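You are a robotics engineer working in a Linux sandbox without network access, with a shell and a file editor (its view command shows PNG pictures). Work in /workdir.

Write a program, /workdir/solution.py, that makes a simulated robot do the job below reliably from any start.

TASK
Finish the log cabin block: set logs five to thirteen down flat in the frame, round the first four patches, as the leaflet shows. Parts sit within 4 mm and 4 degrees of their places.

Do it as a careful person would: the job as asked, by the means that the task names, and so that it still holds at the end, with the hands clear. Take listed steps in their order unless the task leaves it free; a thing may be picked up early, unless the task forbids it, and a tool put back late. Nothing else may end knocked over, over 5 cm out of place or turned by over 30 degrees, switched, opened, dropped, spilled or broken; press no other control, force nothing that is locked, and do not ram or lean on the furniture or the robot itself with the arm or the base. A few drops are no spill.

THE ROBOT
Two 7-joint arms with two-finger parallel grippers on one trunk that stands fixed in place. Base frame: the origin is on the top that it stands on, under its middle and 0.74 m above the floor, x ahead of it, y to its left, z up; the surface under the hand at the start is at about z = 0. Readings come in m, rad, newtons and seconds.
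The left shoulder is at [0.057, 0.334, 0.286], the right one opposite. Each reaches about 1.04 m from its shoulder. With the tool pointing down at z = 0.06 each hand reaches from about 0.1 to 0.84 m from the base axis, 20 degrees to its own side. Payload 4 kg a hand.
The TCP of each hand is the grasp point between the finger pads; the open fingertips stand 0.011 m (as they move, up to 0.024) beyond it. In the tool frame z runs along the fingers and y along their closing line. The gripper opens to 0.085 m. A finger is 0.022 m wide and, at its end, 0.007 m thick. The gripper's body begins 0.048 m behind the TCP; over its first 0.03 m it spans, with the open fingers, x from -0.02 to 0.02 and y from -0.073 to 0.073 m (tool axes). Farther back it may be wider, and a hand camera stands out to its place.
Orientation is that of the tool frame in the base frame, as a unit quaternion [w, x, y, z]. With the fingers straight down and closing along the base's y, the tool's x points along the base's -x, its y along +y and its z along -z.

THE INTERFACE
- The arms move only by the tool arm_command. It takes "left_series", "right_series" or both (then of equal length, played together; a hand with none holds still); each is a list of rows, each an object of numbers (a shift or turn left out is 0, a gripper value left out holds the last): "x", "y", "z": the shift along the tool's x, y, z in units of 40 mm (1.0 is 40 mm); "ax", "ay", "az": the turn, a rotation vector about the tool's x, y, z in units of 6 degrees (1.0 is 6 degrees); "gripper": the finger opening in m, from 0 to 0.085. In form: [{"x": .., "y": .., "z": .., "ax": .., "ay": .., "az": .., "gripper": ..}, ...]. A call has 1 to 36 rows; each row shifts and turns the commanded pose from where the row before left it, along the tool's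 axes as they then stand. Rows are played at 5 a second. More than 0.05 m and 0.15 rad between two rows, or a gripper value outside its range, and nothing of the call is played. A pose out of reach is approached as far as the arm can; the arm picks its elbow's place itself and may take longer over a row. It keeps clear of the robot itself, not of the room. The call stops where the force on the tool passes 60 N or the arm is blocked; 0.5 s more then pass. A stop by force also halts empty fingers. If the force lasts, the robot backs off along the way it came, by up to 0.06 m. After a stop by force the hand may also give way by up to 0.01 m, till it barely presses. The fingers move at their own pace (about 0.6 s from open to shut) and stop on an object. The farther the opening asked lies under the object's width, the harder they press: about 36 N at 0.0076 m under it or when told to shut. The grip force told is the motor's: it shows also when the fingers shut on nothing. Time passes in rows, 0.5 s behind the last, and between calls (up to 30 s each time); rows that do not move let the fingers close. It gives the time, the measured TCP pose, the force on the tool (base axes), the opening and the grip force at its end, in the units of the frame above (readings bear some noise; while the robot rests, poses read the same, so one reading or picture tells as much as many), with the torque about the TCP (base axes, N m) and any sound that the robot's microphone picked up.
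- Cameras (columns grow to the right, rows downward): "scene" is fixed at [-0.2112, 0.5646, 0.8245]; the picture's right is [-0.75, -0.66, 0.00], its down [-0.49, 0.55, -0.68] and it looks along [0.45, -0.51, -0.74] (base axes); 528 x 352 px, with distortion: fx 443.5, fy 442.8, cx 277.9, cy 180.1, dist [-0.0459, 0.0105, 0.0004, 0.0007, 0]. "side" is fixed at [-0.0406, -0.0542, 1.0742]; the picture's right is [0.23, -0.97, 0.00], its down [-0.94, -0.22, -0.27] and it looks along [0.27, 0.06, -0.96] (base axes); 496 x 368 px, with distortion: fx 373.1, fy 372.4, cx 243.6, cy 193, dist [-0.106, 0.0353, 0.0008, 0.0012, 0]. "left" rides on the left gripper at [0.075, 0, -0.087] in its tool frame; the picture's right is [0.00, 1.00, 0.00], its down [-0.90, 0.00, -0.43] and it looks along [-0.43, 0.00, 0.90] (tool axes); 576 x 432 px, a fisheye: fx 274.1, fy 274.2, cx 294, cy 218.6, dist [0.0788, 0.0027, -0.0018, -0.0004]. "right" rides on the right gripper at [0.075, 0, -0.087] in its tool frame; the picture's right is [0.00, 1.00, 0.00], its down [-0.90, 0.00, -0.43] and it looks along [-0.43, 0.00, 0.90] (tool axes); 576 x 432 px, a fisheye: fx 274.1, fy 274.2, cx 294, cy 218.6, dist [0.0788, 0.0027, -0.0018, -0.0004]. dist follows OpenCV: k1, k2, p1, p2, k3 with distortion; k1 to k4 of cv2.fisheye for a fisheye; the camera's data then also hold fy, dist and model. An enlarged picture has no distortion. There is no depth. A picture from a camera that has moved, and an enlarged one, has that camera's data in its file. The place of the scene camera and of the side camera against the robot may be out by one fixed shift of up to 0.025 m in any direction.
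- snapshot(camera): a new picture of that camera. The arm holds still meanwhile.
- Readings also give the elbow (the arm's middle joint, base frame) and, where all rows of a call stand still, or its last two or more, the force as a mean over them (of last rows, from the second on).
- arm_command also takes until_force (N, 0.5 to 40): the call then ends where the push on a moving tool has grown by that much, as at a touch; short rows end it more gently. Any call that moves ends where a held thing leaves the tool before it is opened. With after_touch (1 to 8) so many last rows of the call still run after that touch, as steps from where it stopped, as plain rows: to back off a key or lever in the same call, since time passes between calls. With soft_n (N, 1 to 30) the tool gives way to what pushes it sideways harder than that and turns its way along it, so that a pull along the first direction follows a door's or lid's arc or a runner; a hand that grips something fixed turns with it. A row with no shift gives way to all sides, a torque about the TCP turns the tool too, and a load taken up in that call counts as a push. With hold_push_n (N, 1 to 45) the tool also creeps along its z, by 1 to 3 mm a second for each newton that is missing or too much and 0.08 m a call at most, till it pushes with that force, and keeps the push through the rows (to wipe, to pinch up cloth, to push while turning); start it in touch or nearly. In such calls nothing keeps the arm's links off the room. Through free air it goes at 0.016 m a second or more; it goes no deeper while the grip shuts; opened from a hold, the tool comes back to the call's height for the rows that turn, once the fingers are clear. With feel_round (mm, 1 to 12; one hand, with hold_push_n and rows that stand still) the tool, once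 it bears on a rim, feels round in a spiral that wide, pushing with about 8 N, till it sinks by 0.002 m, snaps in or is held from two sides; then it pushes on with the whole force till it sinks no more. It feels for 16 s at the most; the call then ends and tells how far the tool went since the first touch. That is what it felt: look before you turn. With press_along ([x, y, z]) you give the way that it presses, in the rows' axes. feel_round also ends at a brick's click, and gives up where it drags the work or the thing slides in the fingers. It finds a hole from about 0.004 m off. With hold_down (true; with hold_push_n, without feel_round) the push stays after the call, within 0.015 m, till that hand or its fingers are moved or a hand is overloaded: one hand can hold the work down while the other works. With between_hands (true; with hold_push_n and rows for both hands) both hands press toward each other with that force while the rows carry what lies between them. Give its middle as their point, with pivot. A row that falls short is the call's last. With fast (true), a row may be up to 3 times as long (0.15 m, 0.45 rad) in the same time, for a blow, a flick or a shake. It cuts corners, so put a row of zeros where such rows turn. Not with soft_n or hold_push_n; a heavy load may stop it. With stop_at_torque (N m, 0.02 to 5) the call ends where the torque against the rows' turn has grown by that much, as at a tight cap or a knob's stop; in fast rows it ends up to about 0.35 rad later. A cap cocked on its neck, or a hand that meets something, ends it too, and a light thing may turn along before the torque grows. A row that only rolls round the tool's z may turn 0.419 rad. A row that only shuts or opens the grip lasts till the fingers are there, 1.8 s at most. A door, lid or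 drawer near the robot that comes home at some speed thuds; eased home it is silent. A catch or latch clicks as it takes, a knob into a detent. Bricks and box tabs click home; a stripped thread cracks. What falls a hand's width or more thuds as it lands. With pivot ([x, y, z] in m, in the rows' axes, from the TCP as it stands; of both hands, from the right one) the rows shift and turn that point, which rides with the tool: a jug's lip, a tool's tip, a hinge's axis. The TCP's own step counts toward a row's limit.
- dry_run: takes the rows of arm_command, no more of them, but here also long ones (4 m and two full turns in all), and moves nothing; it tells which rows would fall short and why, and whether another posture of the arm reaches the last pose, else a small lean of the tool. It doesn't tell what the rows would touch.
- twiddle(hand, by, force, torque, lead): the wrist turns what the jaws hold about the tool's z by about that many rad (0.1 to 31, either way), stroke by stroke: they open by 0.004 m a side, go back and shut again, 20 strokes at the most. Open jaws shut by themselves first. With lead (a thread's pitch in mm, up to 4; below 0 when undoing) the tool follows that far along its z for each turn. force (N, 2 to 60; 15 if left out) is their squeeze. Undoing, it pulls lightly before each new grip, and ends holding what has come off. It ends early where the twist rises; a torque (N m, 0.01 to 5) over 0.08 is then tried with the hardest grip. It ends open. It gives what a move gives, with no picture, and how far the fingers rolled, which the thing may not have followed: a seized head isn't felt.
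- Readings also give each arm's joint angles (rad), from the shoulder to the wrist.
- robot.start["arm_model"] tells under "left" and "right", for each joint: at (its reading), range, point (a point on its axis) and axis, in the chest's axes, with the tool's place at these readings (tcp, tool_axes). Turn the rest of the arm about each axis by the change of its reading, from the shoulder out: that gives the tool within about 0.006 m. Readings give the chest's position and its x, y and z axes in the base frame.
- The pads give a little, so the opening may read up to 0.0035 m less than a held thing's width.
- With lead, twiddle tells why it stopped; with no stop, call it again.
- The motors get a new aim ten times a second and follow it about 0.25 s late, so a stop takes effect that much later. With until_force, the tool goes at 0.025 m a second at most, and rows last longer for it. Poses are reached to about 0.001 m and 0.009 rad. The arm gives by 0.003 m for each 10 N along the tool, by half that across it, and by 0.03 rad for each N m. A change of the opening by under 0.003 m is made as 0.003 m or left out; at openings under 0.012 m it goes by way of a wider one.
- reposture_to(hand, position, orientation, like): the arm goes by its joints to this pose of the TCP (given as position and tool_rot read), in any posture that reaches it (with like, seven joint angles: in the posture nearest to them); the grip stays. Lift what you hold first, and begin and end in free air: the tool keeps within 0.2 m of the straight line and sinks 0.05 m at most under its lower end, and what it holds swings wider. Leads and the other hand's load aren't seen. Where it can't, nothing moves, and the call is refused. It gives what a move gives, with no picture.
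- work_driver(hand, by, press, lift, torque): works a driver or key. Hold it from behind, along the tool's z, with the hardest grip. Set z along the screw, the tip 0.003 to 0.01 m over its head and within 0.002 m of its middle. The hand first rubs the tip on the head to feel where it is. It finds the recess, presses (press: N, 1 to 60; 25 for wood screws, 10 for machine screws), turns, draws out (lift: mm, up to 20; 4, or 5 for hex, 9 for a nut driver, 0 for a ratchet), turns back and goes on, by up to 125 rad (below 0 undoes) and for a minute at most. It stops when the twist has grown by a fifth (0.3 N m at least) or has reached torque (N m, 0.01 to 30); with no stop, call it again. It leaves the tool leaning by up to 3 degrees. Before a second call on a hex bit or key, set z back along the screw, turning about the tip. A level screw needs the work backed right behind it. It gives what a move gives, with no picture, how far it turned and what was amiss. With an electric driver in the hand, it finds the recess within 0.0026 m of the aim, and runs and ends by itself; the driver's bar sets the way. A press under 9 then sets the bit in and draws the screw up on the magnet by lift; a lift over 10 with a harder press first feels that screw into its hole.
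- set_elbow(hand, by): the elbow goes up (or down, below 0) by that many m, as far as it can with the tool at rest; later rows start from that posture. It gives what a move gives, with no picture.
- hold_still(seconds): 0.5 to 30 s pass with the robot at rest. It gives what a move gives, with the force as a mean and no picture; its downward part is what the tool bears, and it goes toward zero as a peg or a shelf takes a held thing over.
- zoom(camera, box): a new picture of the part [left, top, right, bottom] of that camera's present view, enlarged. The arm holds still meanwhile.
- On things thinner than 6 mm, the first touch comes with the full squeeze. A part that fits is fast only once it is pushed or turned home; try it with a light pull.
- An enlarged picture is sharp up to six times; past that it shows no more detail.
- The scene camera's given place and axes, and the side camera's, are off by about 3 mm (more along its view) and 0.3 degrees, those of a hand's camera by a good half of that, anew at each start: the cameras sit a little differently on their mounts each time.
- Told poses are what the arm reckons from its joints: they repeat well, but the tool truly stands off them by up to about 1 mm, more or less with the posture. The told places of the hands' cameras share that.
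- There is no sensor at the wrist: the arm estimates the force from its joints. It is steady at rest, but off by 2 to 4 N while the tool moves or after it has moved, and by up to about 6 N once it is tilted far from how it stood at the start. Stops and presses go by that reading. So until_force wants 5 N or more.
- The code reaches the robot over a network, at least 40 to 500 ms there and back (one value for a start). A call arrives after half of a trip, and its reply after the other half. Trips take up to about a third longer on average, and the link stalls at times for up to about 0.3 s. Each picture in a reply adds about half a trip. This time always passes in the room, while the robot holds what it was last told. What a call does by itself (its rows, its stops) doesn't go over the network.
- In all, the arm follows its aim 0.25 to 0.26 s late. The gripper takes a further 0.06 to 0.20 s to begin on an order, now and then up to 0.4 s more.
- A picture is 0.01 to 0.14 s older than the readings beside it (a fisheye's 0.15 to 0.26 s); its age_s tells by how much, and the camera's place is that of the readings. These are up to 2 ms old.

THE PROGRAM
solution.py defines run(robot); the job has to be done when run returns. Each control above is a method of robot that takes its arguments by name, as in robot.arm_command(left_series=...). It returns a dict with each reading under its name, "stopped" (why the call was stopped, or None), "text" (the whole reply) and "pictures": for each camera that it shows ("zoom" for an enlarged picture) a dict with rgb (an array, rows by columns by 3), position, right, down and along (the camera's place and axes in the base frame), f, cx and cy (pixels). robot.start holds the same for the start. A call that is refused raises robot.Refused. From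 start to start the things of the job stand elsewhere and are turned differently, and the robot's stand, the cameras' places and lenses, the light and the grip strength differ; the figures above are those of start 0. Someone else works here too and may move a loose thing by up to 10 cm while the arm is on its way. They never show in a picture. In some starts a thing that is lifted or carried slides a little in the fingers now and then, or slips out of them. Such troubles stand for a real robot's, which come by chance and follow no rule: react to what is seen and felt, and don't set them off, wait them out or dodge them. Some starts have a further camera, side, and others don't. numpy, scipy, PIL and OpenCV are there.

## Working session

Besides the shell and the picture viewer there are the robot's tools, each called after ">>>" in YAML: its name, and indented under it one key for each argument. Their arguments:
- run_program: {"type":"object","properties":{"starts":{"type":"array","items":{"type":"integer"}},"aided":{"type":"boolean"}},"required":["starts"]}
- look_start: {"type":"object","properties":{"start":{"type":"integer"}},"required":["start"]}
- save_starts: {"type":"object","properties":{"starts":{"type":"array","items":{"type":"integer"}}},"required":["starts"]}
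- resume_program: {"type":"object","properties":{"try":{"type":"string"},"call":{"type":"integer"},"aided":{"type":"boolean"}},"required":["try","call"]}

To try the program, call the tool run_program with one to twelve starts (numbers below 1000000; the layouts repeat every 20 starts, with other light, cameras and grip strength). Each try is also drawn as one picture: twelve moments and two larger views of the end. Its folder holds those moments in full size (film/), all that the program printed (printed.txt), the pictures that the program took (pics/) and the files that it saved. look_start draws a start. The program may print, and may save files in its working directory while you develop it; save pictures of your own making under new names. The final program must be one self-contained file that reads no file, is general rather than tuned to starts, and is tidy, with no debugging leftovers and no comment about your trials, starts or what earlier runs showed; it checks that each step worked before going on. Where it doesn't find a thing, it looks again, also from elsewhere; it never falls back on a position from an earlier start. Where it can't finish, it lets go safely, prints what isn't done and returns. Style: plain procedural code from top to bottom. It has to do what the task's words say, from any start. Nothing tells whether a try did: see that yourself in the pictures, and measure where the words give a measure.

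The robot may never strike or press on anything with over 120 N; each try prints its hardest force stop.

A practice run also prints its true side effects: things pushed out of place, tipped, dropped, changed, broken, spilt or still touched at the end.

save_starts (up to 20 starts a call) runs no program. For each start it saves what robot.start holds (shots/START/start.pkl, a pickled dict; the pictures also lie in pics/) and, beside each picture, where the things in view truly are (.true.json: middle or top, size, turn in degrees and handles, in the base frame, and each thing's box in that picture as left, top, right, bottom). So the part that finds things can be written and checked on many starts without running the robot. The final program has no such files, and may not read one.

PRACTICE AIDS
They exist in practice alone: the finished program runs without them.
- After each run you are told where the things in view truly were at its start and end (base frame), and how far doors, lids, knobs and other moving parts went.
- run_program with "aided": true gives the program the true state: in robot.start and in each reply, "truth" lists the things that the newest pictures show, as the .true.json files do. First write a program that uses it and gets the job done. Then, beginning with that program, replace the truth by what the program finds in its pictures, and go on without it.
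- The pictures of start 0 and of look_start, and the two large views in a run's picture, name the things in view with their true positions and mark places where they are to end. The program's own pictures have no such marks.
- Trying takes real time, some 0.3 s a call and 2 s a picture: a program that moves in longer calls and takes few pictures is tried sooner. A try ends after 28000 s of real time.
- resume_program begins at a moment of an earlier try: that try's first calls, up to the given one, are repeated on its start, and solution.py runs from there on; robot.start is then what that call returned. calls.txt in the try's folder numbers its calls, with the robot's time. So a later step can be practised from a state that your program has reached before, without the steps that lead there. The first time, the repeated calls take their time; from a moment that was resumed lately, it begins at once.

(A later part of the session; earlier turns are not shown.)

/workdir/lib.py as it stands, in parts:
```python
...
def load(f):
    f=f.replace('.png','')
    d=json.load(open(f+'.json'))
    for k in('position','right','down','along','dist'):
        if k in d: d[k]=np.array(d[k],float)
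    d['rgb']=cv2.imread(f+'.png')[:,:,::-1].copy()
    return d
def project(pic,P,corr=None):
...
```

View /workdir/v/m.png

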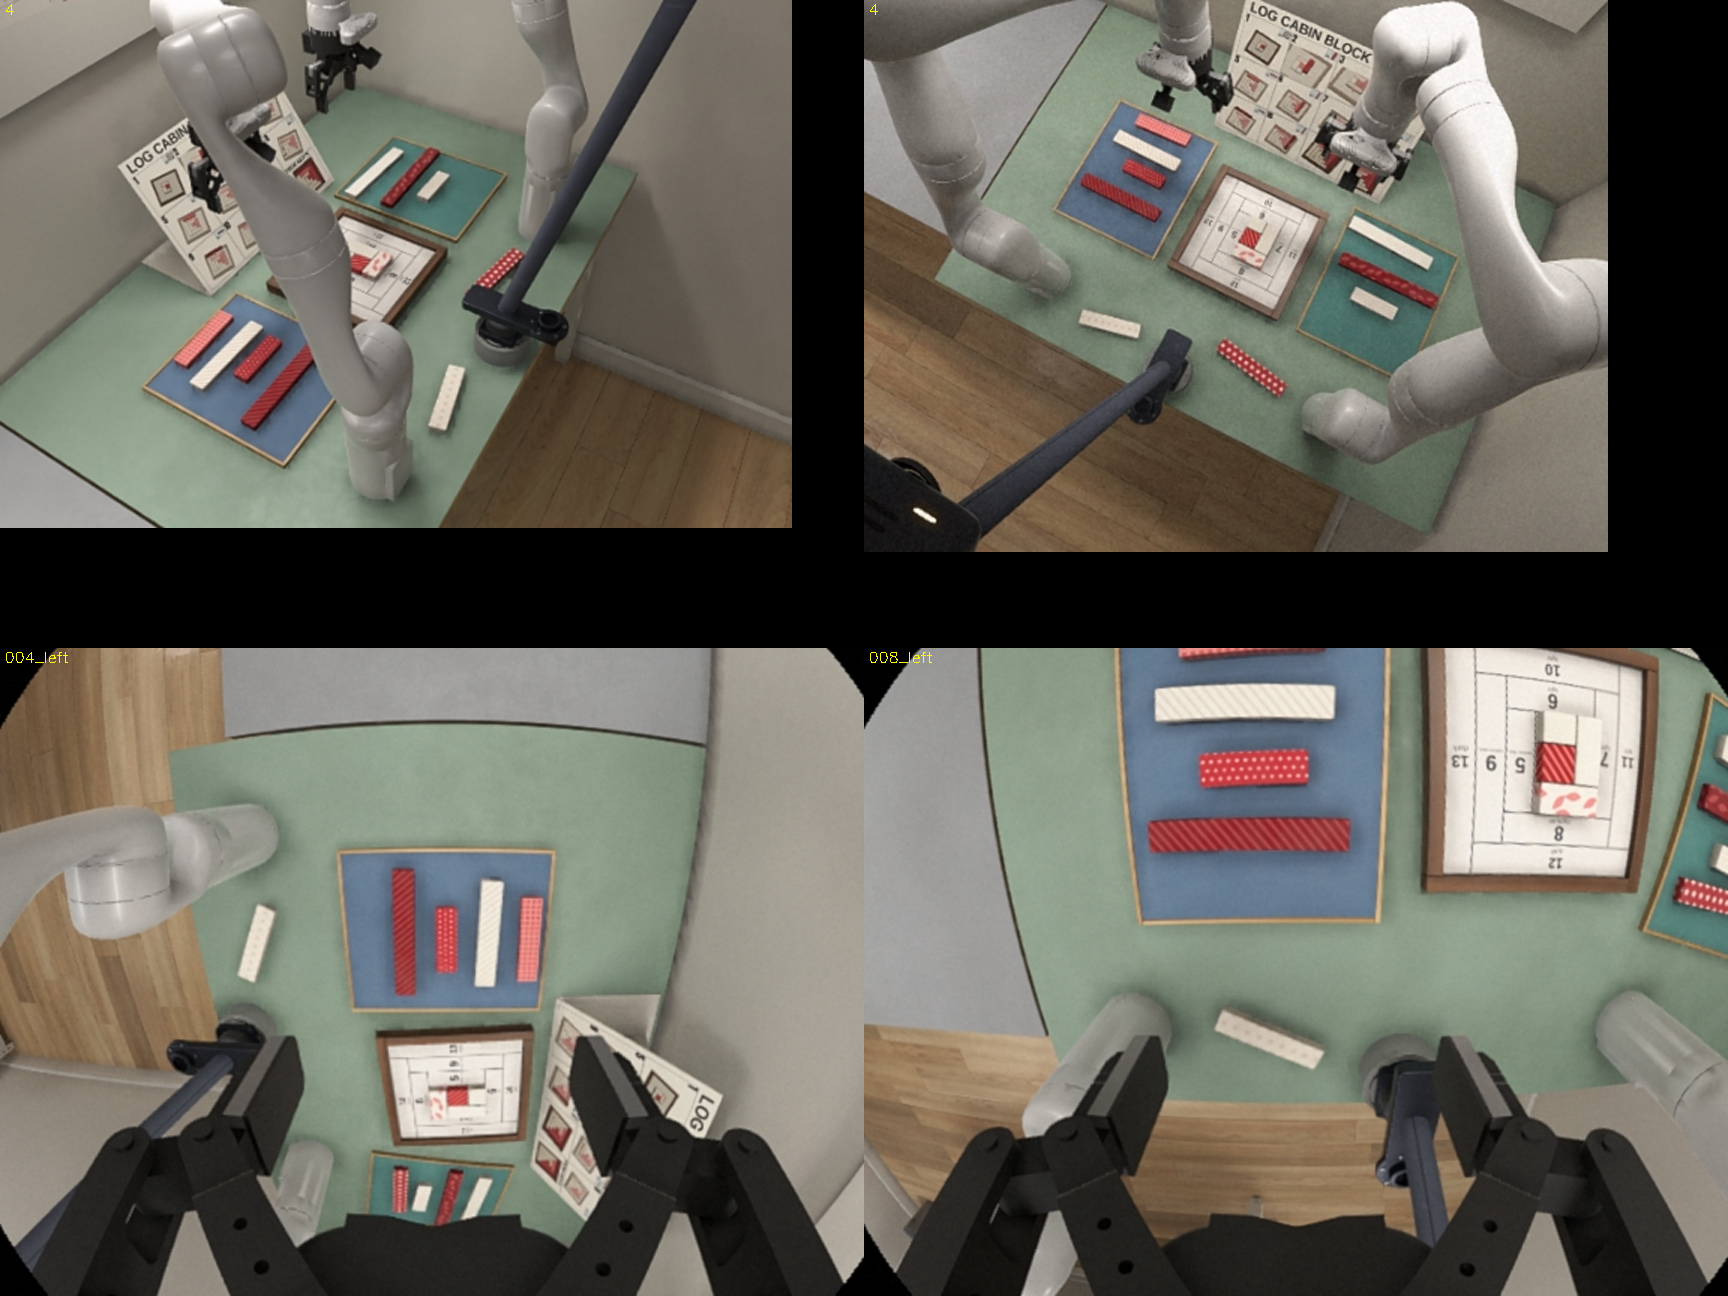

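```bash
cd /workdir; cat > src/a_head.py <<'EOF'
"""Finish the log cabin block: lay logs five to thirteen in the frame, in order.

Poses are 4 x 4 matrices in the base frame; lengths are in m and angles in rad.
A log's axes: x along it, z up, origin at its middle. The frame's axes: x toward
places 5, 9 and 13, y toward places 8 and 12, origin on the table under its middle.
"""
import itertools

import cv2
import numpy as np
from numpy.linalg import inv, norm
from scipy.optimize import least_squares
from scipy.spatial.transform import Rotation

# The block. Each log has its colour, its length and the middle of its place.
LOGS = {
    5: ("red", 0.1009, 0.0349, 0.0),
    6: ("pale", 0.1009, 0.0, -0.0667),
    7: ("pale", 0.1326, -0.0667, -0.0159),
    8: ("red", 0.1326, -0.0159, 0.0667),
    9: ("red", 0.1644, 0.0667, 0.0),
    10: ("pale", 0.1644, 0.0, -0.0984),
    11: ("pale", 0.1961, -0.0984, -0.0159),
    12: ("red", 0.1961, -0.0159, 0.0984),
    13: ("red", 0.2279, 0.0984, 0.0),
}
WIDTH, HEIGHT, ROUNDING = 0.031, 0.016, 0.0015
FLOOR_Z, RIM_Z, TOP_Z, TRAY_Z = 0.018, 0.026, 0.034, 0.008
RIM_INNER, RIM_OUTER = 0.1153, 0.1313
LEAFLET_WIDTH, LEAFLET_DEPTH, LEAFLET_HEIGHT = 0.42, 0.193, 0.265

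# The robot. The hand is modelled by spheres (x, y, z, radius) in the tool frame.
SIDES = {"left": 1, "right": -1}
SHOULDERS = {hand: np.array([0.06, 0.33 * side, 0.2858]) for hand, side in SIDES.items()}
UPPER_ARM, FOREARM, WRIST = 0.4207, 0.3144, 0.3095
JOINT_LOW = np.array([-2.9, -2.1, -2.9, 0.35, -2.8, -1.95, -2.8])
JOINT_HIGH = np.array([2.9, 2.1, 2.9, 2.49, 2.8, 1.95, 2.8])
FINGERTIP, FINGER_WIDTH, FINGER_THICKNESS = 0.0234, 0.022, 0.007
HAND_SPHERES = np.array([
    [0, 0.022, 0.012, 0.012], [0, -0.022, 0.012, 0.012],
    [0, 0.035, -0.02, 0.018], [0, -0.035, -0.02, 0.018],
    [0, 0.05, -0.06, 0.022], [0, -0.05, -0.06, 0.022],
    [0.08, 0, -0.09, 0.035], [0.055, 0, -0.16, 0.04],
    [0, 0, -0.1, 0.045], [0, 0, -0.17, 0.046], [0, 0, -0.24, 0.048], [0, 0, -WRIST, 0.055]])
OPEN, SHUT_ON_LOG = 0.043, 0.02
CARRY_Z = 0.068


class Trouble(Exception):
    """A step did not work; the message says what was seen or felt."""


# ---------------------------------------------------------------- geometry

def shift(x=0.0, y=0.0, z=0.0):
    pose = np.eye(4)
    pose[:3, 3] = x, y, z
    return pose


def turn(x=0.0, y=0.0, z=0.0):
    """The pose that turns by a rotation vector."""
    pose = np.eye(4)
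    pose[:3, :3] = cv2.Rodrigues(np.array([x, y, z], float))[0]
    return pose


def flat_pose(x, y, z, yaw):
    return shift(x, y, z) @ turn(z=yaw)


def hand_down(x, y, z, yaw):
    """A tool pose with the fingers straight down and the camera on the side of yaw."""
    return flat_pose(x, y, z, yaw) @ turn(x=np.pi)


def at_height(pose, z):
    return shift(z=z - pose[2, 3]) @ pose


def transform(pose, points):
    return np.asarray(points) @ pose[:3, :3].T + pose[:3, 3]


def yaw_of(pose):
    return np.arctan2(pose[1, 0], pose[0, 0])


def rotation_vector(pose):
    return Rotation.from_matrix(pose[:3, :3]).as_rotvec()


def wrap(angle, period=2 * np.pi):
    return (angle + period / 2) % period - period / 2


def half_size(number):
    return np.array([LOGS[number][1], WIDTH, HEIGHT]) / 2


def place_of(frame, number):
    """Where a log belongs; the y axis of its place points away from the centre."""
    _, _, u, v = LOGS[number]
    return frame @ flat_pose(u, v, FLOOR_Z + HEIGHT / 2, -np.pi / 2 * number)


def box_distance(points, pose, half):
    """The distance of points from a box, negative inside it."""
    beyond = np.abs(transform(inv(pose), points)) - half
    return norm(np.maximum(beyond, 0), axis=-1) + np.minimum(beyond.max(axis=-1), 0)


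def frame_boxes(frame):
    """The frame's floor, its first four patches and its four walls."""
    boxes = [(frame @ shift(z=FLOOR_Z / 2), np.array([RIM_OUTER, RIM_OUTER, FLOOR_Z / 2])),
             (frame @ shift(-0.0159, 0, TOP_Z / 2), np.array([0.0346, 0.0505, TOP_Z / 2]))]
    for quarter in range(4):
        wall = frame @ turn(z=quarter * np.pi / 2) @ shift((RIM_INNER + RIM_OUTER) / 2, 0, RIM_Z / 2)
        boxes.append((wall, np.array([(RIM_OUTER - RIM_INNER) / 2, RIM_OUTER, RIM_Z / 2])))
    return boxes


def other_boxes(job, number):
    """The frame and all known logs but one."""
    logs = [(pose, half_size(other)) for other, pose in job["logs"].items() if other != number]
    laid = [(place_of(job["frame"], other), half_size(other)) for other in job["laid"] if other != number]
    return frame_boxes(job["frame"]) + logs + laid
EOF
cat > src/c_plan.py <<'EOF'


# ---------------------------------------------------------------- reach and clearance

def wrist_of(tool):
    return transform(tool, [0, 0, -WRIST])


def joints_for(hand, tool, near=np.zeros(7)):
    """The elbow-up joint angles for a tool pose that lie nearest to near, or None."""
    side = SIDES[hand]
    wrist = wrist_of(tool) - SHOULDERS[hand]
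    span = norm(wrist)
    bend = (span ** 2 - UPPER_ARM ** 2 - FOREARM ** 2) / (2 * UPPER_ARM * FOREARM)
    if abs(bend) >= 1:
        return None
    elbow = np.arccos(bend)
    bearing = np.arctan2(wrist[1], wrist[0])
    lean = np.arccos(wrist[2] / span) - np.arctan2(FOREARM * np.sin(elbow), UPPER_ARM + FOREARM * bend)
    rest = turn(y=-lean - elbow) @ turn(z=-bearing) @ tool @ turn(z=np.pi)
    roll, tilt = np.arctan2(rest[1, 2], rest[0, 2]), np.arccos(np.clip(rest[2, 2], -1, 1))
    spin = yaw_of(turn(y=-tilt) @ turn(z=-roll) @ rest)
    options = [near + wrap(np.array([-side * bearing, lean, 0, elbow, side * a, b, side * c]) - near)
               for a, b, c in ((roll, tilt, spin), (roll + np.pi, -tilt, spin + np.pi))]
    joints = min(options, key=lambda option: abs(option[4] - near[4]))
    return joints if np.all((joints > JOINT_LOW) & (joints < JOINT_HIGH)) else None


def link_spheres(hand, tool, elbow):
    """Spheres that stand for the hand and the forearm."""
    forearm = np.linspace(wrist_of(tool), elbow, 5)[1:]
    return (np.vstack([transform(tool, HAND_SPHERES[:, :3]), forearm]),
            np.r_[HAND_SPHERES[:, 3], np.full(len(forearm), 0.05)])


def room_distance(job, points):
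    """The distance of points from the leaflet, the walls, the trunk and the arms' feet."""
    x, y, z = points.T
    depth, across, _ = transform(inv(job["leaflet"]), points).T
    over_face = (z * LEAFLET_DEPTH - depth * LEAFLET_HEIGHT) / np.hypot(LEAFLET_DEPTH, LEAFLET_HEIGHT)
    over = np.maximum(over_face, z - LEAFLET_HEIGHT)
    beside = np.abs(across) - LEAFLET_WIDTH / 2
    leaflet = np.hypot(np.maximum(over, 0), np.maximum(beside, 0)) + np.minimum(np.maximum(over, beside), 0)
    back, right = job["walls"]
    trunk = np.minimum(np.hypot(x, y) - 0.025, np.hypot(np.hypot(x, y / 0.8), np.maximum(z - 0.13, 0)) - 0.065)
    feet = [np.hypot(np.hypot(x - foot[0], y - foot[1]), np.maximum(z - foot[2], 0)) - 0.052
            for foot in SHOULDERS.values()]
    return np.min([leaflet, back - x, y - right, trunk, *feet], axis=0)


def clearance(job, hand, tool, joints):
    """How far the hand and forearm stay from the room and from the other arm."""
    bearing, lean = -SIDES[hand] * joints[0], joints[1]
    elbow = SHOULDERS[hand] + transform(turn(z=bearing) @ turn(y=lean), [0, 0, UPPER_ARM])
    points, radii = link_spheres(hand, tool, elbow)
    other = other_hand(hand)
    other_elbow = np.array(job["reading"][other + "_elbow"])
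    other_points, other_radii = link_spheres(other, job["aim"][other], other_elbow)
    other_points = np.vstack([other_points, np.linspace(SHOULDERS[other], other_elbow, 7)])
    other_radii = np.r_[other_radii, np.full(7, 0.055)]
    to_other = (norm(points[:, None] - other_points, axis=-1) - other_radii).min(axis=1) - 0.015
    return np.min(np.minimum(room_distance(job, points), to_other) - radii)


def path_clearance(job, hand, path):
    """The least clearance along a path of tool poses; -1 where the arm cannot follow it."""
    least, joints = 1.0, np.zeros(7)
    for tool in path:
        joints = joints_for(hand, tool, joints)
        if joints is None:
            return -1.0
        least = min(least, clearance(job, hand, tool, joints))
    return least


def sweep(hand, start, end, bulge):
    """A path on which the wrist swings round the shoulder, bulging outward by so much."""
    ends = []
    for tool in (start, end):
        x, y, z = wrist_of(tool) - SHOULDERS[hand]
        bearing = np.arctan2(y, x)
        ends.append(np.array([np.hypot(x, y), bearing, z, bearing + wrap(yaw_of(tool) - bearing)]))
    change = ends[1] - ends[0]
    tilt = rotation_vector(inv(start) @ turn(z=-change[3]) @ end)
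    path = []
    for part in np.linspace(0, 1, 13):
        radius, bearing, z, _ = ends[0] + part * change
        radius += bulge * np.sin(np.pi * part)
        tool = turn(z=part * change[3]) @ start @ turn(*(part * tilt))
        tool[:3, 3] = SHOULDERS[hand] + [radius * np.cos(bearing), radius * np.sin(bearing), z] + WRIST * tool[:3, 2]
        path.append(tool)
    return path


def carry_path(job, hand, number, grip, start, end):
    """The clearest way for a held log from one tool pose to another, and its clearance."""
    spine = np.linspace([-1, 0, 0], [1, 0, 0], 7) * half_size(number)
    best = None, -1.0
    for bulge in (0.0, -0.05, 0.05, -0.1, 0.1):
        path = sweep(hand, start, end, bulge)
        room = path_clearance(job, hand, path)
        if room > best[1]:
            swept = np.vstack([transform(tool @ inv(grip), spine) for tool in path])
            room = min(room, room_distance(job, swept).min() - WIDTH / 2)
        if room > best[1] + 0.003:
            best = path, room
        if best[1] > 0.03:
            break
    return best


# ---------------------------------------------------------------- choosing a grip

def grip_pose(facing, offset, pitch):
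    """The tool's pose in a log's axes for a grip on the top few millimetres of its sides.

    So shallow a grip lets the log go down between its neighbours while the fingers stay
    above them. Pitch about the closing line brings logs near an arm's foot into reach.
    """
    depth = 0.006 + 0.003 * abs(np.sin(pitch))
    tips = HEIGHT / 2 - depth + FINGER_WIDTH / 2 * abs(np.sin(pitch))
    return turn(z=facing) @ hand_down(offset, 0, tips, 0) @ turn(y=pitch) @ shift(z=-FINGERTIP)


def finger_room(job, number, tool, opening):
    """How far the open fingertips stay from the frame and the other logs."""
    tips = [[x * FINGER_WIDTH / 2, side * (opening / 2 + y * FINGER_THICKNESS), FINGERTIP - 0.001]
            for x in (-1, 0, 1) for y in (0, 1) for side in (-1, 1)]
    points = transform(tool, tips)
    return min(box_distance(points, *box).min() for box in other_boxes(job, number))


def grip_choices(number):
    """All grips with the log's near end in the camera's view, the soundest first."""
    half = LOGS[number][1] / 2
    choices = []
    for offset, degrees in itertools.product(np.arange(-0.06, 0.061, 0.01), range(-30, 41, 5)):
        pitch = np.radians(degrees)
        near_end = transform(inv(grip_pose(0, offset, pitch) @ CAMERA_MOUNT), [half, 0, HEIGHT / 2])
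        if abs(offset) < 0.55 * half and -near_end[1] < 0.86 * near_end[2]:
            cost = (offset / 0.025) ** 2 + abs(offset) / 0.03 + (degrees / 18) ** 2 + abs(degrees) / 15
            choices.append((cost + max(-degrees, 0) / 15, offset, pitch))
    return sorted(choices)


def plan_transfer(job, number, log, goal, barred):
    """The best hand and grip to take a log from where it lies to a goal, or None."""
    best, best_cost = None, np.inf
    for grip_cost, offset, pitch in grip_choices(number):
        if grip_cost >= best_cost:
            break
        for hand, facing in itertools.product(SIDES, (0, np.pi)):
            grip = grip_pose(facing, offset, pitch)
            take = log @ grip
            if any(hand == used and norm(take - tool) < 0.1 for used, tool in barred):
                continue
            lifted = shift(z=CARRY_Z - log[2, 3]) @ take
            take_room = path_clearance(job, hand, [take, lifted, shift(z=0.09) @ take])
            if take_room < 0.004:
                continue
            fingers = finger_room(job, number, take, OPEN)
            for end_for_end in (0, np.pi):
                target = goal @ turn(z=end_for_end)
                over = at_height(target, CARRY_Z) @ grip
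                room = min(take_room, path_clearance(job, hand, [target @ grip, shift(z=0.04) @ over]))
                reach = max(norm(wrist_of(tool) - SHOULDERS[hand]) for tool in (take, over))
                cost = grip_cost + 5 * max(reach - 0.55, 0) + 1500 * max(0.003 - fingers, 0)
                if room < 0.004 or fingers < -0.002 or cost >= best_cost:
                    continue
                room = min(room, carry_path(job, hand, number, grip, at_height(log, CARRY_Z) @ grip, over)[1])
                cost += 150 * max(0.025 - room, 0)
                if room >= 0.004 and cost < best_cost:
                    best_cost = cost
                    best = {"hand": hand, "grip": grip, "end_for_end": end_for_end,
                            "info": (round(offset, 3), round(np.degrees(pitch)), round(room, 3), round(fingers, 4), round(reach, 2), round(cost, 1))}
    return best
EOF
cat > t2.py <<'EOF'
import pickle,json,time,sys
exec(open('src/a_head.py').read()); exec(open('src/c_plan.py').read())
CAMERA_MOUNT=np.array([[0,-0.9014,-0.4329,0.075],[1,0,0,0],[0,-0.4329,0.9014,-0.087],[0,0,0,1]])
def other_hand(h): return 'left' if h=='right' else 'right'
NAMES={5:'dotted log',6:'pale dotted log',7:'pale flowered log',8:'checked log',9:'flowered log',10:'pale striped log',11:'plain log',12:'dark striped log',13:'dark leafy log'}
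def truth(s):
    T={}
    for c in('scene','side','left','right'):
        for t in json.load(open(f'shots/{s}/pics/000_{c}.true.json'))['things']: T[t['name']]=t
    return T
def mkjob(s):
    T=truth(s)
    P=lambda t:flat_pose(*t['centre'],np.radians(t['yaw']))
    lf=T['log cabin leaflet']
    job=dict(frame=at_height(P(T['block frame']),0),logs={n:P(T[k]) for n,k in NAMES.items()},laid=[],walls=(lf['centre'][0]+0.10,T['teal log tray']['centre'][1]-0.3),
      leaflet=at_height(P(lf),0)@turn(z=np.pi/2)@shift(-0.0965),aim={h:hand_down(0.34,0.3*g,0.5,g*np.pi/2) for h,g in SIDES.items()},reading={})
    for h in SIDES:
        q=joints_for(h,job['aim'][h]); job['reading'][h+'_elbow']=SHOULDERS[h]+transform(turn(z=-SIDES[h]*q[0])@turn(y=q[1]),[0,0,UPPER_ARM])
    return job
if __name__=='__main__':
  for s in range(20):
    job=mkjob(s); out=[]; t=time.time()
    for n in LOGS:
        p=plan_transfer(job,n,job['logs'][n],place_of(job['frame'],n),[])
        if p is None: out.append(f'{n}:NONE')
        elif p['info'][-1]>0.8: out.append(f"{n}{p['hand'][0]}{tuple(float(x) for x in p['info'])}")
        del job['logs'][n]; job['laid'].append(n)
    print(s,round(time.time()-t,1),*out)
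EOF
python3 t2.py
```

```text
0 1.1 6r(-0.01, 10.0, 0.062, 0.0181, 0.51, 1.5) 7r(0.0, 5.0, 0.028, 0.0173, 0.69, 1.1) 9l(0.0, 0.0, 0.019, 0.1135, 0.63, 1.3) 12l(0.0, 10.0, 0.095, 0.1673, 0.41, 1.0) 13r(0.01, 5.0, 0.061, 0.193, 0.42, 0.9)
1 3.0 7l(0.0, 0.0, 0.014, 0.061, 0.43, 1.6) 9l(-0.01, 15.0, 0.023, 0.0801, 0.61, 2.7) 12r(-0.01, 10.0, 0.028, 0.1902, 0.59, 1.7) 13r(0.01, 5.0, 0.05, 0.1552, 0.38, 0.9)
2 6.5 6r(-0.01, 10.0, 0.064, 0.0177, 0.43, 1.5) 7r(0.0, 10.0, 0.02, 0.0769, 0.52, 1.7) 9l(0.0, 5.0, 0.03, 0.0841, 0.69, 1.1) 10l(0.0, 20.0, 0.014, 0.2197, 0.6, 4.5) 13r(0.01, 5.0, 0.049, 0.1828, 0.37, 0.9)
3 1.3 7r(0.0, 10.0, 0.028, 0.0322, 0.54, 1.0) 12r(0.0, 15.0, 0.025, 0.1773, 0.69, 2.4) 13r(0.01, 5.0, 0.053, 0.1847, 0.43, 0.9)
4 1.9 7:NONE 9l(0.0, 20.0, 0.022, 0.0818, 0.37, 3.1) 12l(0.0, 10.0, 0.093, 0.1582, 0.37, 1.0) 13r(0.01, 5.0, 0.055, 0.1742, 0.48, 0.9)
5 0.8 9l(0.01, 5.0, 0.023, 0.1008, 0.71, 2.0) 12l(0.0, 10.0, 0.035, 0.1642, 0.48, 1.0) 13r(0.01, 5.0, 0.059, 0.1512, 0.35, 0.9)
6 11.3 5l(-0.01, 5.0, 0.102, 0.0174, 0.4, 0.9) 7l(0.03, -30.0, 0.047, 0.0195, 0.45, 9.2) 8:NONE 12r(0.0, 5.0, 0.023, 0.1559, 0.7, 1.5) 13r(0.01, 5.0, 0.054, 0.1691, 0.38, 0.9)
7 10.5 6l(-0.01, 15.0, 0.025, 0.0166, 0.6, 2.4) 7:NONE 8:NONE 9l(0.0, 0.0, 0.014, 0.0798, 0.68, 2.3) 12r(0.0, -5.0, 0.026, 0.1592, 0.71, 1.5) 13r(0.01, 5.0, 0.046, 0.2079, 0.37, 0.9)
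8 1.4 6r(0.0, 10.0, 0.116, 0.0042, 0.43, 1.0) 7r(-0.01, 10.0, 0.017, 0.069, 0.53, 2.6) 12l(0.0, 10.0, 0.064, 0.1506, 0.45, 1.0) 13r(0.01, 5.0, 0.047, 0.1709, 0.44, 0.9)
9 2.1 7l(0.02, -20.0, 0.031, 0.0188, 0.4, 5.2) 10l(0.0, 0.0, 0.013, 0.0084, 0.43, 1.7) 12r(0.0, 15.0, 0.031, 0.1768, 0.71, 2.5) 13r(0.01, 5.0, 0.04, 0.155, 0.54, 0.9)
10 1.6 9l(0.0, 15.0, 0.024, 0.1097, 0.58, 2.0) 13r(0.01, 5.0, 0.065, 0.17, 0.34, 0.9)
11 1.4 10r(-0.03, 15.0, 0.005, 0.1313, 0.49, 7.2) 13r(0.01, 5.0, 0.065, 0.1689, 0.41, 0.9)
12 1.0 7:NONE 9r(-0.02, 10.0, 0.051, 0.067, 0.37, 2.3) 13r(0.01, 5.0, 0.032, 0.2025, 0.43, 0.9)
13 1.1 7r(0.0, 0.0, 0.005, 0.1073, 0.54, 3.0) 9l(0.0, 5.0, 0.016, 0.0798, 0.7, 2.6) 12l(0.0, 10.0, 0.102, 0.1663, 0.54, 1.0) 13r(0.01, 5.0, 0.055, 0.2054, 0.35, 0.9)
14 1.3 7l(0.03, -20.0, 0.004, 0.0929, 0.44, 9.5) 9l(0.0, 25.0, 0.036, 0.0801, 0.6, 3.8) 13r(0.01, 5.0, 0.033, 0.1724, 0.38, 0.9)
15 4.3 7l(0.01, -20.0, 0.012, 0.157, 0.54, 6.3) 8l(-0.01, 15.0, 0.012, 0.1197, 0.63, 4.6) 9r(0.0, -10.0, 0.099, 0.0801, 0.36, 1.6) 13r(0.01, 5.0, 0.095, 0.1694, 0.31, 0.9)
16 0.5 6r(0.0, 15.0, 0.095, 0.0173, 0.34, 1.7) 12r(0.0, 10.0, 0.031, 0.1444, 0.58, 1.1) 13r(0.01, 5.0, 0.044, 0.1991, 0.4, 0.9)
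17 1.0 9l(-0.01, 0.0, 0.019, 0.0801, 0.71, 2.2) 12l(-0.01, 10.0, 0.044, 0.1862, 0.49, 1.5) 13r(0.01, 5.0, 0.039, 0.185, 0.38, 0.9)
18 0.7 7l(-0.02, -25.0, 0.01, 0.1448, 0.42, 8.8) 9r(-0.01, 10.0, 0.093, 0.0798, 0.29, 1.5) 13r(0.01, 5.0, 0.076, 0.1782, 0.32, 0.9)
19 1.7 7r(-0.01, 5.0, 0.009, 0.1361, 0.54, 3.3) 9l(0.0, 10.0, 0.027, 0.08, 0.68, 1.6) 13r(0.01, 5.0, 0.039, 0.1947, 0.39, 0.9)
```

```bash
cd /workdir; cat > t3.py <<'EOF'
from t2 import *
for s,n in((6,8),(7,8),(7,7),(12,7)):
    job=mkjob(s); log=job['logs'][n]; print(s,n,log[:3,3],job['walls'],job['leaflet'][:3,3],yaw_of(job['leaflet']))
    for hand in SIDES:
      for facing in(0,np.pi):
        for off,deg in((0,0),(-0.02,20),(0.02,-20)):
            g=grip_pose(facing,off,np.radians(deg)); t=log@g; q=joints_for(hand,t)
            if q is not None:
                print('  ',hand,facing,off,deg,q.round(2),round(clearance(job,hand,t,q),3),[round(carry_path(job,hand,n,g,at_height(log,CARRY_Z)@g,at_height(place_of(job['frame'],n)@turn(z=e),CARRY_Z)@g)[1],3) for e in(0,np.pi)])
EOF
python3 t3.py
```

```text
6 8 [0.566 0.387 0.008] (0.6749999999999999, -0.546) [0.47855879 0.0586322  0.        ] 0.03490658503988664
   left 0 0 0 [-0.11  0.8   0.    1.62  0.    0.72 -2.16] 0.049 [np.float64(-0.0), np.float64(-0.023)]
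   left 0 -0.02 20 [ 0.08  0.98  0.    1.27  0.27  1.16 -2.49] -0.032 [np.float64(-0.054), np.float64(-0.032)]
   left 0 0.02 -20 [-0.36  0.75  0.    1.85 -0.69  0.53 -1.31] 0.08 [np.float64(-0.033), np.float64(-0.024)]
   left 3.141592653589793 0 0 [-0.11  0.8   0.    1.62  0.    0.72  0.98] 0.017 [np.float64(-0.018), np.float64(-0.023)]
   left 3.141592653589793 -0.02 20 [-0.36  0.75  0.    1.85 -0.69  0.53  1.83] 0.063 [np.float64(-0.024), np.float64(-0.024)]
   left 3.141592653589793 0.02 -20 [0.08 0.98 0.   1.27 0.27 1.16 0.65] -0.032 [np.float64(-0.037), np.float64(-0.057)]
7 8 [0.6   0.357 0.008] (0.6759999999999999, -0.628) [0.47963225 0.03294958 0.        ] 0.05235987755982996
   left 0 0 0 [-0.05  0.85  0.    1.5   0.    0.79 -1.75] 0.005 [np.float64(-0.013), np.float64(-0.034)]
   left 0 -0.02 20 [ 0.18  0.95  0.    1.34  0.37  1.03 -2.2 ] -0.024 [np.float64(-0.069), np.float64(-0.026)]
   left 0 0.02 -20 [-0.3   0.87  0.    1.53 -0.48  0.83 -1.15] 0.016 [np.float64(-0.032), np.float64(-0.035)]
   left 3.141592653589793 0 0 [-0.05  0.85  0.    1.5   0.    0.79  1.39] -0.006 [np.float64(-0.041), np.float64(-0.034)]
   left 3.141592653589793 -0.02 20 [-0.3   0.87  0.    1.53 -0.48  0.83  1.99] 0.016 [np.float64(-0.075), np.float64(-0.035)]
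   left 3.141592653589793 0.02 -20 [0.18 0.95 0.   1.34 0.37 1.03 0.94] -0.065 [np.float64(-0.06), np.float64(-0.06)]
7 7 [0.086 0.198 0.008] (0.6759999999999999, -0.628) [0.47963225 0.03294958 0.        ] 0.05235987755982996
   left 0 0.02 -20 [1.66 0.58 0.   2.48 0.23 0.44 0.06] -0.001 [np.float64(0.001), np.float64(0.001)]
   right 0 0.02 -20 [1.63 0.69 0.   2.   0.86 0.2  1.87] -0.035 [np.float64(-0.031), np.float64(-0.031)]
   right 3.141592653589793 0 0 [ 1.52  0.83  0.    1.54  0.    0.77 -0.33] -0.007 [np.float64(-0.011), np.float64(-0.011)]
   right 3.141592653589793 -0.02 20 [ 1.63  0.69  0.    2.    0.86  0.2  -1.27] -0.035 [np.float64(-0.031), np.float64(-0.031)]
   right 3.141592653589793 0.02 -20 [ 1.45  1.12  0.    0.94 -0.09  1.43 -0.24] -0.04 [np.float64(-0.041), np.float64(-0.041)]
12 7 [0.049 0.161 0.008] (0.729, -0.759) [ 0.5325147  -0.14868416  0.        ] 0.01745329251994332
   left 0 0.02 -20 [1.81 0.6  0.   2.35 0.14 0.54 0.08] -0.048 [np.float64(-0.044), np.float64(-0.056)]
   right 0 0 0 [1.59 0.77 0.   1.69 0.   0.68 2.67] -0.021 [np.float64(-0.021), np.float64(-0.021)]
   right 0 0.02 -20 [1.76 0.66 0.   2.09 1.12 0.23 1.42] -0.063 [-1.0, np.float64(-0.073)]
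   right 3.141592653589793 0 0 [ 1.59  0.77  0.    1.69  0.    0.68 -0.48] -0.021 [np.float64(-0.021), np.float64(-0.021)]
   right 3.141592653589793 -0.02 20 [ 1.76  0.66  0.    2.09  1.12  0.23 -1.72] -0.063 [-1.0, -1.0]
   right 3.141592653589793 0.02 -20 [ 1.49  1.01  0.    1.18 -0.13  1.28 -0.32] -0.049 [np.float64(-0.049), -1.0]
```

```bash
cd /workdir; python3 - <<'EOF'
s=open('src/c_plan.py').read()
a=s.index('def path_clearance'); b=s.index('# ---------------------------------------------------------------- choosing a grip')
s=s[:a]+'''def path_clearance(job, hand, path):
    """The least clearance along a path of tool poses; -1 where the arm cannot follow it.

    A wrist that is nearly wound up counts as little clearance too.
    """
    least, joints = 1.0, np.zeros(7)
    for tool in path:
        joints = joints_for(hand, tool, joints)
        if joints is None:
            return -1.0
        least = min(least, clearance(job, hand, tool, joints), 0.05 * (3.25 - abs(joints[6])))
    return least


def sweep(hand, start, end, bulge=0.0, lead=0.0, rise=0.0):
    """A path on which the wrist swings round the shoulder.

    It bulges outward and rises by so much; with lead it swings early, or late if below 0.
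    """
    ends = []
    for tool in (start, end):
        x, y, z = wrist_of(tool) - SHOULDERS[hand]
        bearing = np.arctan2(y, x)
        ends.append(np.array([np.hypot(x, y), bearing, z, bearing + wrap(yaw_of(tool) - bearing)]))
    change = ends[1] - ends[0]
    detour = np.array([bulge, lead * change[1], rise, lead * change[3]])
    tilt = rotation_vector(inv(start) @ turn(z=-change[3]) @ end)
    path = []
    for part in np.linspace(0, 1, 13):
        radius, bearing, z, yaw = ends[0] + part * change + 4 * part * (1 - part) * detour
        tool = turn(z=yaw - ends[0][3]) @ start @ turn(*(part * tilt))
        tool[:3, 3] = SHOULDERS[hand] + [radius * np.cos(bearing), radius * np.sin(bearing), z] + WRIST * tool[:3, 2]
        path.append(tool)
    return path


def carry_path(job, hand, number, grip, start, end):
    """The clearest low way for a held log from one tool pose to another, and its clearance."""
    spine = np.linspace([-1, 0, 0], [1, 0, 0], 7) * half_size(number)

    def room_on(path):
        swept = np.vstack([transform(tool @ inv(grip), spine) for tool in path])
        return min(path_clearance(job, hand, path), room_distance(job, swept).min() - WIDTH / 2)

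    enough = min(0.03, room_on([start]), room_on([end])) - 0.003
    best = None, -1.0
    for rise, lead, bulge in itertools.product((0, 0.06), (0, -0.25, 0.25), (0, -0.06, 0.06, -0.12)):
        if best[1] >= enough:
            break
        path = sweep(hand, start, end, bulge, lead, rise)
        room = room_on(path) - 0.2 * rise
        if room > best[1]:
            best = path, room
    return best


'''+s[b:]
open('src/c_plan.py','w').write(s)
s=open('src/a_head.py').read()
s=s.replace('-2.8, -1.95, -2.8]','-2.8, -1.95, -np.pi]').replace('2.8, 1.95, 2.8]','2.8, 1.95, np.pi]')
open('src/a_head.py','w').write(s)
EOF
sed -i 's/\[0\]+0.10,/[0]+0.11,/; s/>0.8: out/>2.0: out/' t2.py; python3 t2.py
```

```text
0 0.8
1 1.8 9l(-0.01, 15.0, 0.023, 0.0801, 0.61, 2.7)
2 0.8
3 1.2 12r(0.0, 15.0, 0.025, 0.1773, 0.69, 2.4)
4 3.5 7l(-0.02, 10.0, 0.011, 0.1342, 0.57, 4.4) 9l(0.0, 20.0, 0.022, 0.0818, 0.37, 3.1)
5 0.8
6 1.0 7l(0.03, -30.0, 0.047, 0.0195, 0.45, 9.2)
7 7.3 6l(-0.01, 15.0, 0.025, 0.0166, 0.6, 2.4) 7:NONE 9l(0.0, 0.0, 0.014, 0.0798, 0.68, 2.3)
8 0.9
9 3.5 7l(0.02, -20.0, 0.031, 0.0188, 0.4, 5.2) 12r(0.0, 15.0, 0.028, 0.1768, 0.71, 2.5)
10 1.0
11 2.5 10r(0.0, -10.0, 0.011, 0.1308, 0.55, 3.7)
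12 1.0 7:NONE 9r(0.0, 15.0, 0.022, 0.0684, 0.36, 2.2)
13 1.1 7r(0.0, 0.0, 0.005, 0.1073, 0.54, 3.0) 9l(0.0, 5.0, 0.016, 0.0798, 0.7, 2.6)
14 2.6 7l(-0.03, 20.0, 0.004, 0.0929, 0.57, 8.2) 9l(0.0, 25.0, 0.036, 0.0801, 0.6, 3.8)
15 8.0 7l(-0.01, 20.0, 0.008, 0.157, 0.54, 5.7) 8l(0.01, 0.0, 0.007, 0.1195, 0.55, 3.1)
16 0.5
17 1.3 9l(-0.01, 0.0, 0.019, 0.0801, 0.71, 2.2)
18 0.8 7r(0.0, 0.0, 0.005, 0.1502, 0.52, 3.1)
19 0.9 7r(-0.01, 5.0, 0.009, 0.1361, 0.54, 3.3)
```

```bash
cd /workdir; cat > t3.py <<'EOF'
from t2 import *
for s,n in((7,7),(12,7),(14,7),(4,7),(13,7),(18,7),(15,7)):
    job=mkjob(s); log=job['logs'][n]; print(s,n,log[:3,3],np.degrees(yaw_of(log)))
    R=[]
    for hand in SIDES:
      for facing in(0,np.pi):
        for off in np.arange(-0.05,0.051,0.01):
          for deg in range(-45,46,5):
            g=grip_pose(facing,off,np.radians(deg)); t=log@g; q=joints_for(hand,t)
            if q is not None:
                pts=transform(t,HAND_SPHERES[:,:3]); d=room_distance(job,pts)-HAND_SPHERES[:,3]
                R.append((round(clearance(job,hand,t,q),3),hand,round(facing,1),round(off,2),deg,q.round(2).tolist(),int(d.argmin()),round(d.min(),3)))
    R.sort(reverse=True)
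    seen={}
    for r in R:
        k=(r[1],r[2]); seen[k]=seen.get(k,0)+1
        if seen[k]<=2: print('   ',*r)
EOF
python3 t3.py
```

```text
7 7 [0.086 0.198 0.008] -112.0
    0.004 right 0 0.02 5 [1.52, 0.85, 0.0, 1.51, -0.04, 0.87, 2.84] 10 0.032
    0.003 right 3.1 -0.03 -5 [1.52, 0.83, 0.0, 1.55, -0.04, 0.85, -0.31] 6 0.004
    0.003 right 3.1 -0.05 -10 [1.52, 0.85, 0.0, 1.52, -0.07, 0.94, -0.28] 6 0.011
    0.003 right 0 0.05 10 [1.52, 0.85, 0.0, 1.52, -0.07, 0.94, 2.86] 6 0.029
    0.002 left 3.1 -0.02 20 [1.66, 0.58, 0.0, 2.48, 0.23, 0.44, -3.08] 11 0.002
    -0.0 left 3.1 0.03 30 [1.67, 0.67, 0.0, 2.48, 0.29, 0.52, 3.14] 11 -0.0
    -0.0 left 0 -0.03 -30 [1.67, 0.67, 0.0, 2.48, 0.29, 0.52, -0.0] 11 -0.0
    -0.001 left 0 0.02 -20 [1.66, 0.58, 0.0, 2.48, 0.23, 0.44, 0.06] 6 -0.001
12 7 [0.049 0.161 0.008] -116.00000000000001
    0.003 left 3.1 -0.03 10 [1.77, 0.52, 0.0, 2.48, 0.14, 0.31, -3.03] 11 0.003
    0.0 left 3.1 0.05 25 [1.77, 0.62, 0.0, 2.49, 0.23, 0.48, -3.12] 11 0.0
    0.0 left 0 -0.05 -25 [1.77, 0.62, 0.0, 2.49, 0.23, 0.48, 0.02] 11 0.0
    -0.004 left 0 -0.02 -20 [1.77, 0.58, 0.0, 2.47, 0.2, 0.44, 0.05] 6 -0.004
    -0.006 right 3.1 0.0 -10 [1.54, 0.86, 0.0, 1.49, -0.09, 0.95, -0.37] 6 -0.0
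    -0.006 right 3.1 -0.03 -15 [1.55, 0.87, 0.0, 1.5, -0.13, 1.02, -0.35] 7 0.015
    -0.006 right 0 0.03 15 [1.55, 0.87, 0.0, 1.5, -0.13, 1.02, 2.79] 6 0.015
    -0.006 right 0 0.0 10 [1.54, 0.86, 0.0, 1.49, -0.09, 0.95, 2.77] 11 0.022
14 7 [0.11  0.037 0.008] 108.0
    0.034 left 3.1 0.05 -40 [1.33, 1.01, 0.0, 1.43, -0.05, 1.4, -0.05] 0 0.034
    0.034 left 3.1 0.05 -45 [1.33, 1.08, 0.0, 1.33, -0.05, 1.52, -0.05] 0 0.034
    0.034 left 0 -0.05 45 [1.33, 1.08, 0.0, 1.33, -0.05, 1.52, 3.09] 1 0.034
    0.034 left 0 -0.05 40 [1.33, 1.01, 0.0, 1.43, -0.05, 1.4, 3.09] 6 0.034
    0.016 right 3.1 0.05 -15 [1.2, 0.54, 0.0, 2.48, 1.09, -0.19, 2.73] 4 0.016
    0.016 right 0 -0.05 15 [1.2, 0.54, 0.0, 2.48, 1.09, -0.19, -0.42] 5 0.016
    0.011 right 3.1 -0.05 0 [1.49, 0.67, 0.0, 1.96, -0.0, 0.52, -2.74] 4 0.011
    0.011 right 0 0.05 0 [1.49, 0.67, 0.0, 1.96, 0.0, 0.52, 0.4] 5 0.011
4 7 [0.028 0.156 0.008] 102.0
    0.011 left 0 -0.02 10 [1.63, 0.52, 0.0, 2.49, -0.16, 0.3, 3.02] 11 0.011
    0.01 left 0 -0.05 5 [1.63, 0.51, 0.0, 2.48, -0.1, 0.23, 2.97] 11 0.01
    0.003 left 3.1 -0.03 -20 [1.63, 0.58, 0.0, 2.48, -0.22, 0.43, -0.05] 6 0.003
    0.002 left 3.1 -0.05 -25 [1.62, 0.62, 0.0, 2.46, -0.23, 0.5, -0.03] 11 0.002
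    -0.013 right 0 0.03 40 [1.55, 0.78, 0.0, 2.33, 0.24, -0.67, -0.01] 10 -0.013
    -0.014 right 0 0.04 40 [1.56, 0.78, 0.0, 2.3, 0.24, -0.64, -0.02] 11 -0.014
    -0.019 right 3.1 -0.04 -30 [1.59, 0.71, 0.0, 2.15, 0.4, -0.25, 2.93] 11 -0.017
    -0.02 right 3.1 -0.02 -25 [1.59, 0.68, 0.0, 2.13, 0.69, -0.13, 2.62] 7 -0.02
13 7 [0.093 0.206 0.008] 41.0
    0.022 left 0 -0.03 40 [2.06, 0.78, 0.0, 2.28, 0.34, 0.77, -3.1] 10 0.022
    0.021 left 3.1 0.03 -25 [1.96, 0.62, 0.0, 2.49, 0.44, 0.47, 0.04] 11 0.021
    0.021 left 0 -0.03 25 [1.96, 0.62, 0.0, 2.49, 0.44, 0.47, -3.1] 11 0.021
    0.019 left 3.1 0.01 -30 [1.97, 0.67, 0.0, 2.48, 0.46, 0.52, 0.0] 11 0.019
    0.014 right 3.1 0.05 35 [1.35, 1.14, 0.0, 1.02, -0.35, 1.5, 2.62] 4 0.014
    0.014 right 0 -0.05 -35 [1.35, 1.14, 0.0, 1.02, -0.35, 1.5, -0.52] 5 0.014
    0.011 right 0 -0.04 45 [2.03, 0.87, 0.0, 2.03, -1.56, -0.75, 0.34] 9 0.011
    0.01 right 3.1 0.05 40 [1.33, 1.21, 0.0, 0.91, -0.38, 1.62, 2.62] 4 0.01
18 7 [0.091 0.187 0.008] -108.0
    0.014 left 3.1 -0.03 15 [1.59, 0.54, 0.0, 2.48, 0.21, 0.37, -3.05] 11 0.014
    0.01 left 3.1 0.02 25 [1.6, 0.62, 0.0, 2.48, 0.26, 0.48, -3.11] 11 0.01
    0.01 left 0 -0.02 -25 [1.6, 0.62, 0.0, 2.48, 0.26, 0.48, 0.03] 11 0.01
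    0.008 right 3.1 -0.04 -10 [1.5, 0.85, 0.0, 1.52, -0.05, 0.94, -0.21] 6 0.013
    0.008 right 0 0.04 10 [1.5, 0.85, 0.0, 1.52, -0.05, 0.94, 2.93] 6 0.031
    0.008 right 0 0.02 5 [1.51, 0.83, 0.0, 1.55, -0.03, 0.84, 2.91] 6 0.042
    0.007 right 3.1 -0.03 -5 [1.51, 0.81, 0.0, 1.59, -0.03, 0.82, -0.23] 6 0.012
    0.005 left 0 -0.04 -30 [1.6, 0.67, 0.0, 2.46, 0.28, 0.53, 0.01] 11 0.005
15 7 [0.087 0.197 0.008] -103.0
    0.017 left 3.1 -0.01 20 [1.57, 0.57, 0.0, 2.49, 0.18, 0.43, -3.1] 11 0.017
    0.014 left 3.1 -0.04 15 [1.58, 0.54, 0.0, 2.48, 0.15, 0.38, -3.07] 11 0.014
    0.014 left 0 -0.04 -30 [1.58, 0.67, 0.0, 2.49, 0.23, 0.51, -0.01] 11 0.014
    0.012 left 0 0.01 -20 [1.57, 0.57, 0.0, 2.49, 0.18, 0.43, 0.04] 6 0.012
    0.004 right 3.1 -0.04 -5 [1.52, 0.81, 0.0, 1.59, -0.02, 0.82, -0.16] 6 0.006
    0.004 right 3.1 -0.05 -5 [1.53, 0.8, 0.0, 1.63, -0.02, 0.8, -0.17] 6 0.014
    0.004 right 0 0.05 5 [1.53, 0.8, 0.0, 1.63, -0.02, 0.8, 2.97] 6 0.017
    0.004 right 0 0.04 5 [1.52, 0.81, 0.0, 1.59, -0.02, 0.82, 2.98] 6 0.029
```

```bash
cd /workdir; cat > t4.py <<'EOF'
from lib import *
import pickle
L=pickle.load(open('runs/008_start32/log.pkl','rb'))
pics=[load('shots/4/pics/000_scene'),load('shots/4/pics/000_side'),L[0]['pic'],L[1]['pic'],L[2]['pic'],L[6]['pic']]
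ims=[]
t=np.linspace(0,2*np.pi,40)
for p in pics:
    c=project(p,np.array([0,0,0.12])); K=5; x0,y0=int(c[0])-60,int(c[1])-60
    im=cv2.warpAffine(p['rgb'],np.array([[K,0,-x0*K],[0,K,-y0*K]],float),(600,600),flags=cv2.INTER_CUBIC)
    im=np.clip(255*(im/255)**0.6,0,255).astype(np.uint8)
    def dr(P,col): cv2.polylines(im,[((project(p,P)-[x0,y0])*K).round().astype(np.int32)],False,col,1)
    for r,z,col in((0.045,0,(255,0,0)),(0.045,0.05,(255,255,0)),(0.02,0.1,(0,255,0)),(0.02,0.15,(0,255,255)),(0.02,0.25,(255,0,255)),(0.02,0.35,(255,255,255))):
        dr(np.c_[r*np.cos(t),r*np.sin(t),t*0+z],col)
    dr(np.array([[-.1,0,.1],[0,0,.1],[.1,0,.1]]),(0,255,0))
    ims.append(im)
cv2.imwrite('v/a.png',np.vstack([np.hstack(ims[:3]),np.hstack(ims[3:])])[:,:,::-1])
EOF
python3 t4.py
```

```text
(no output)
```

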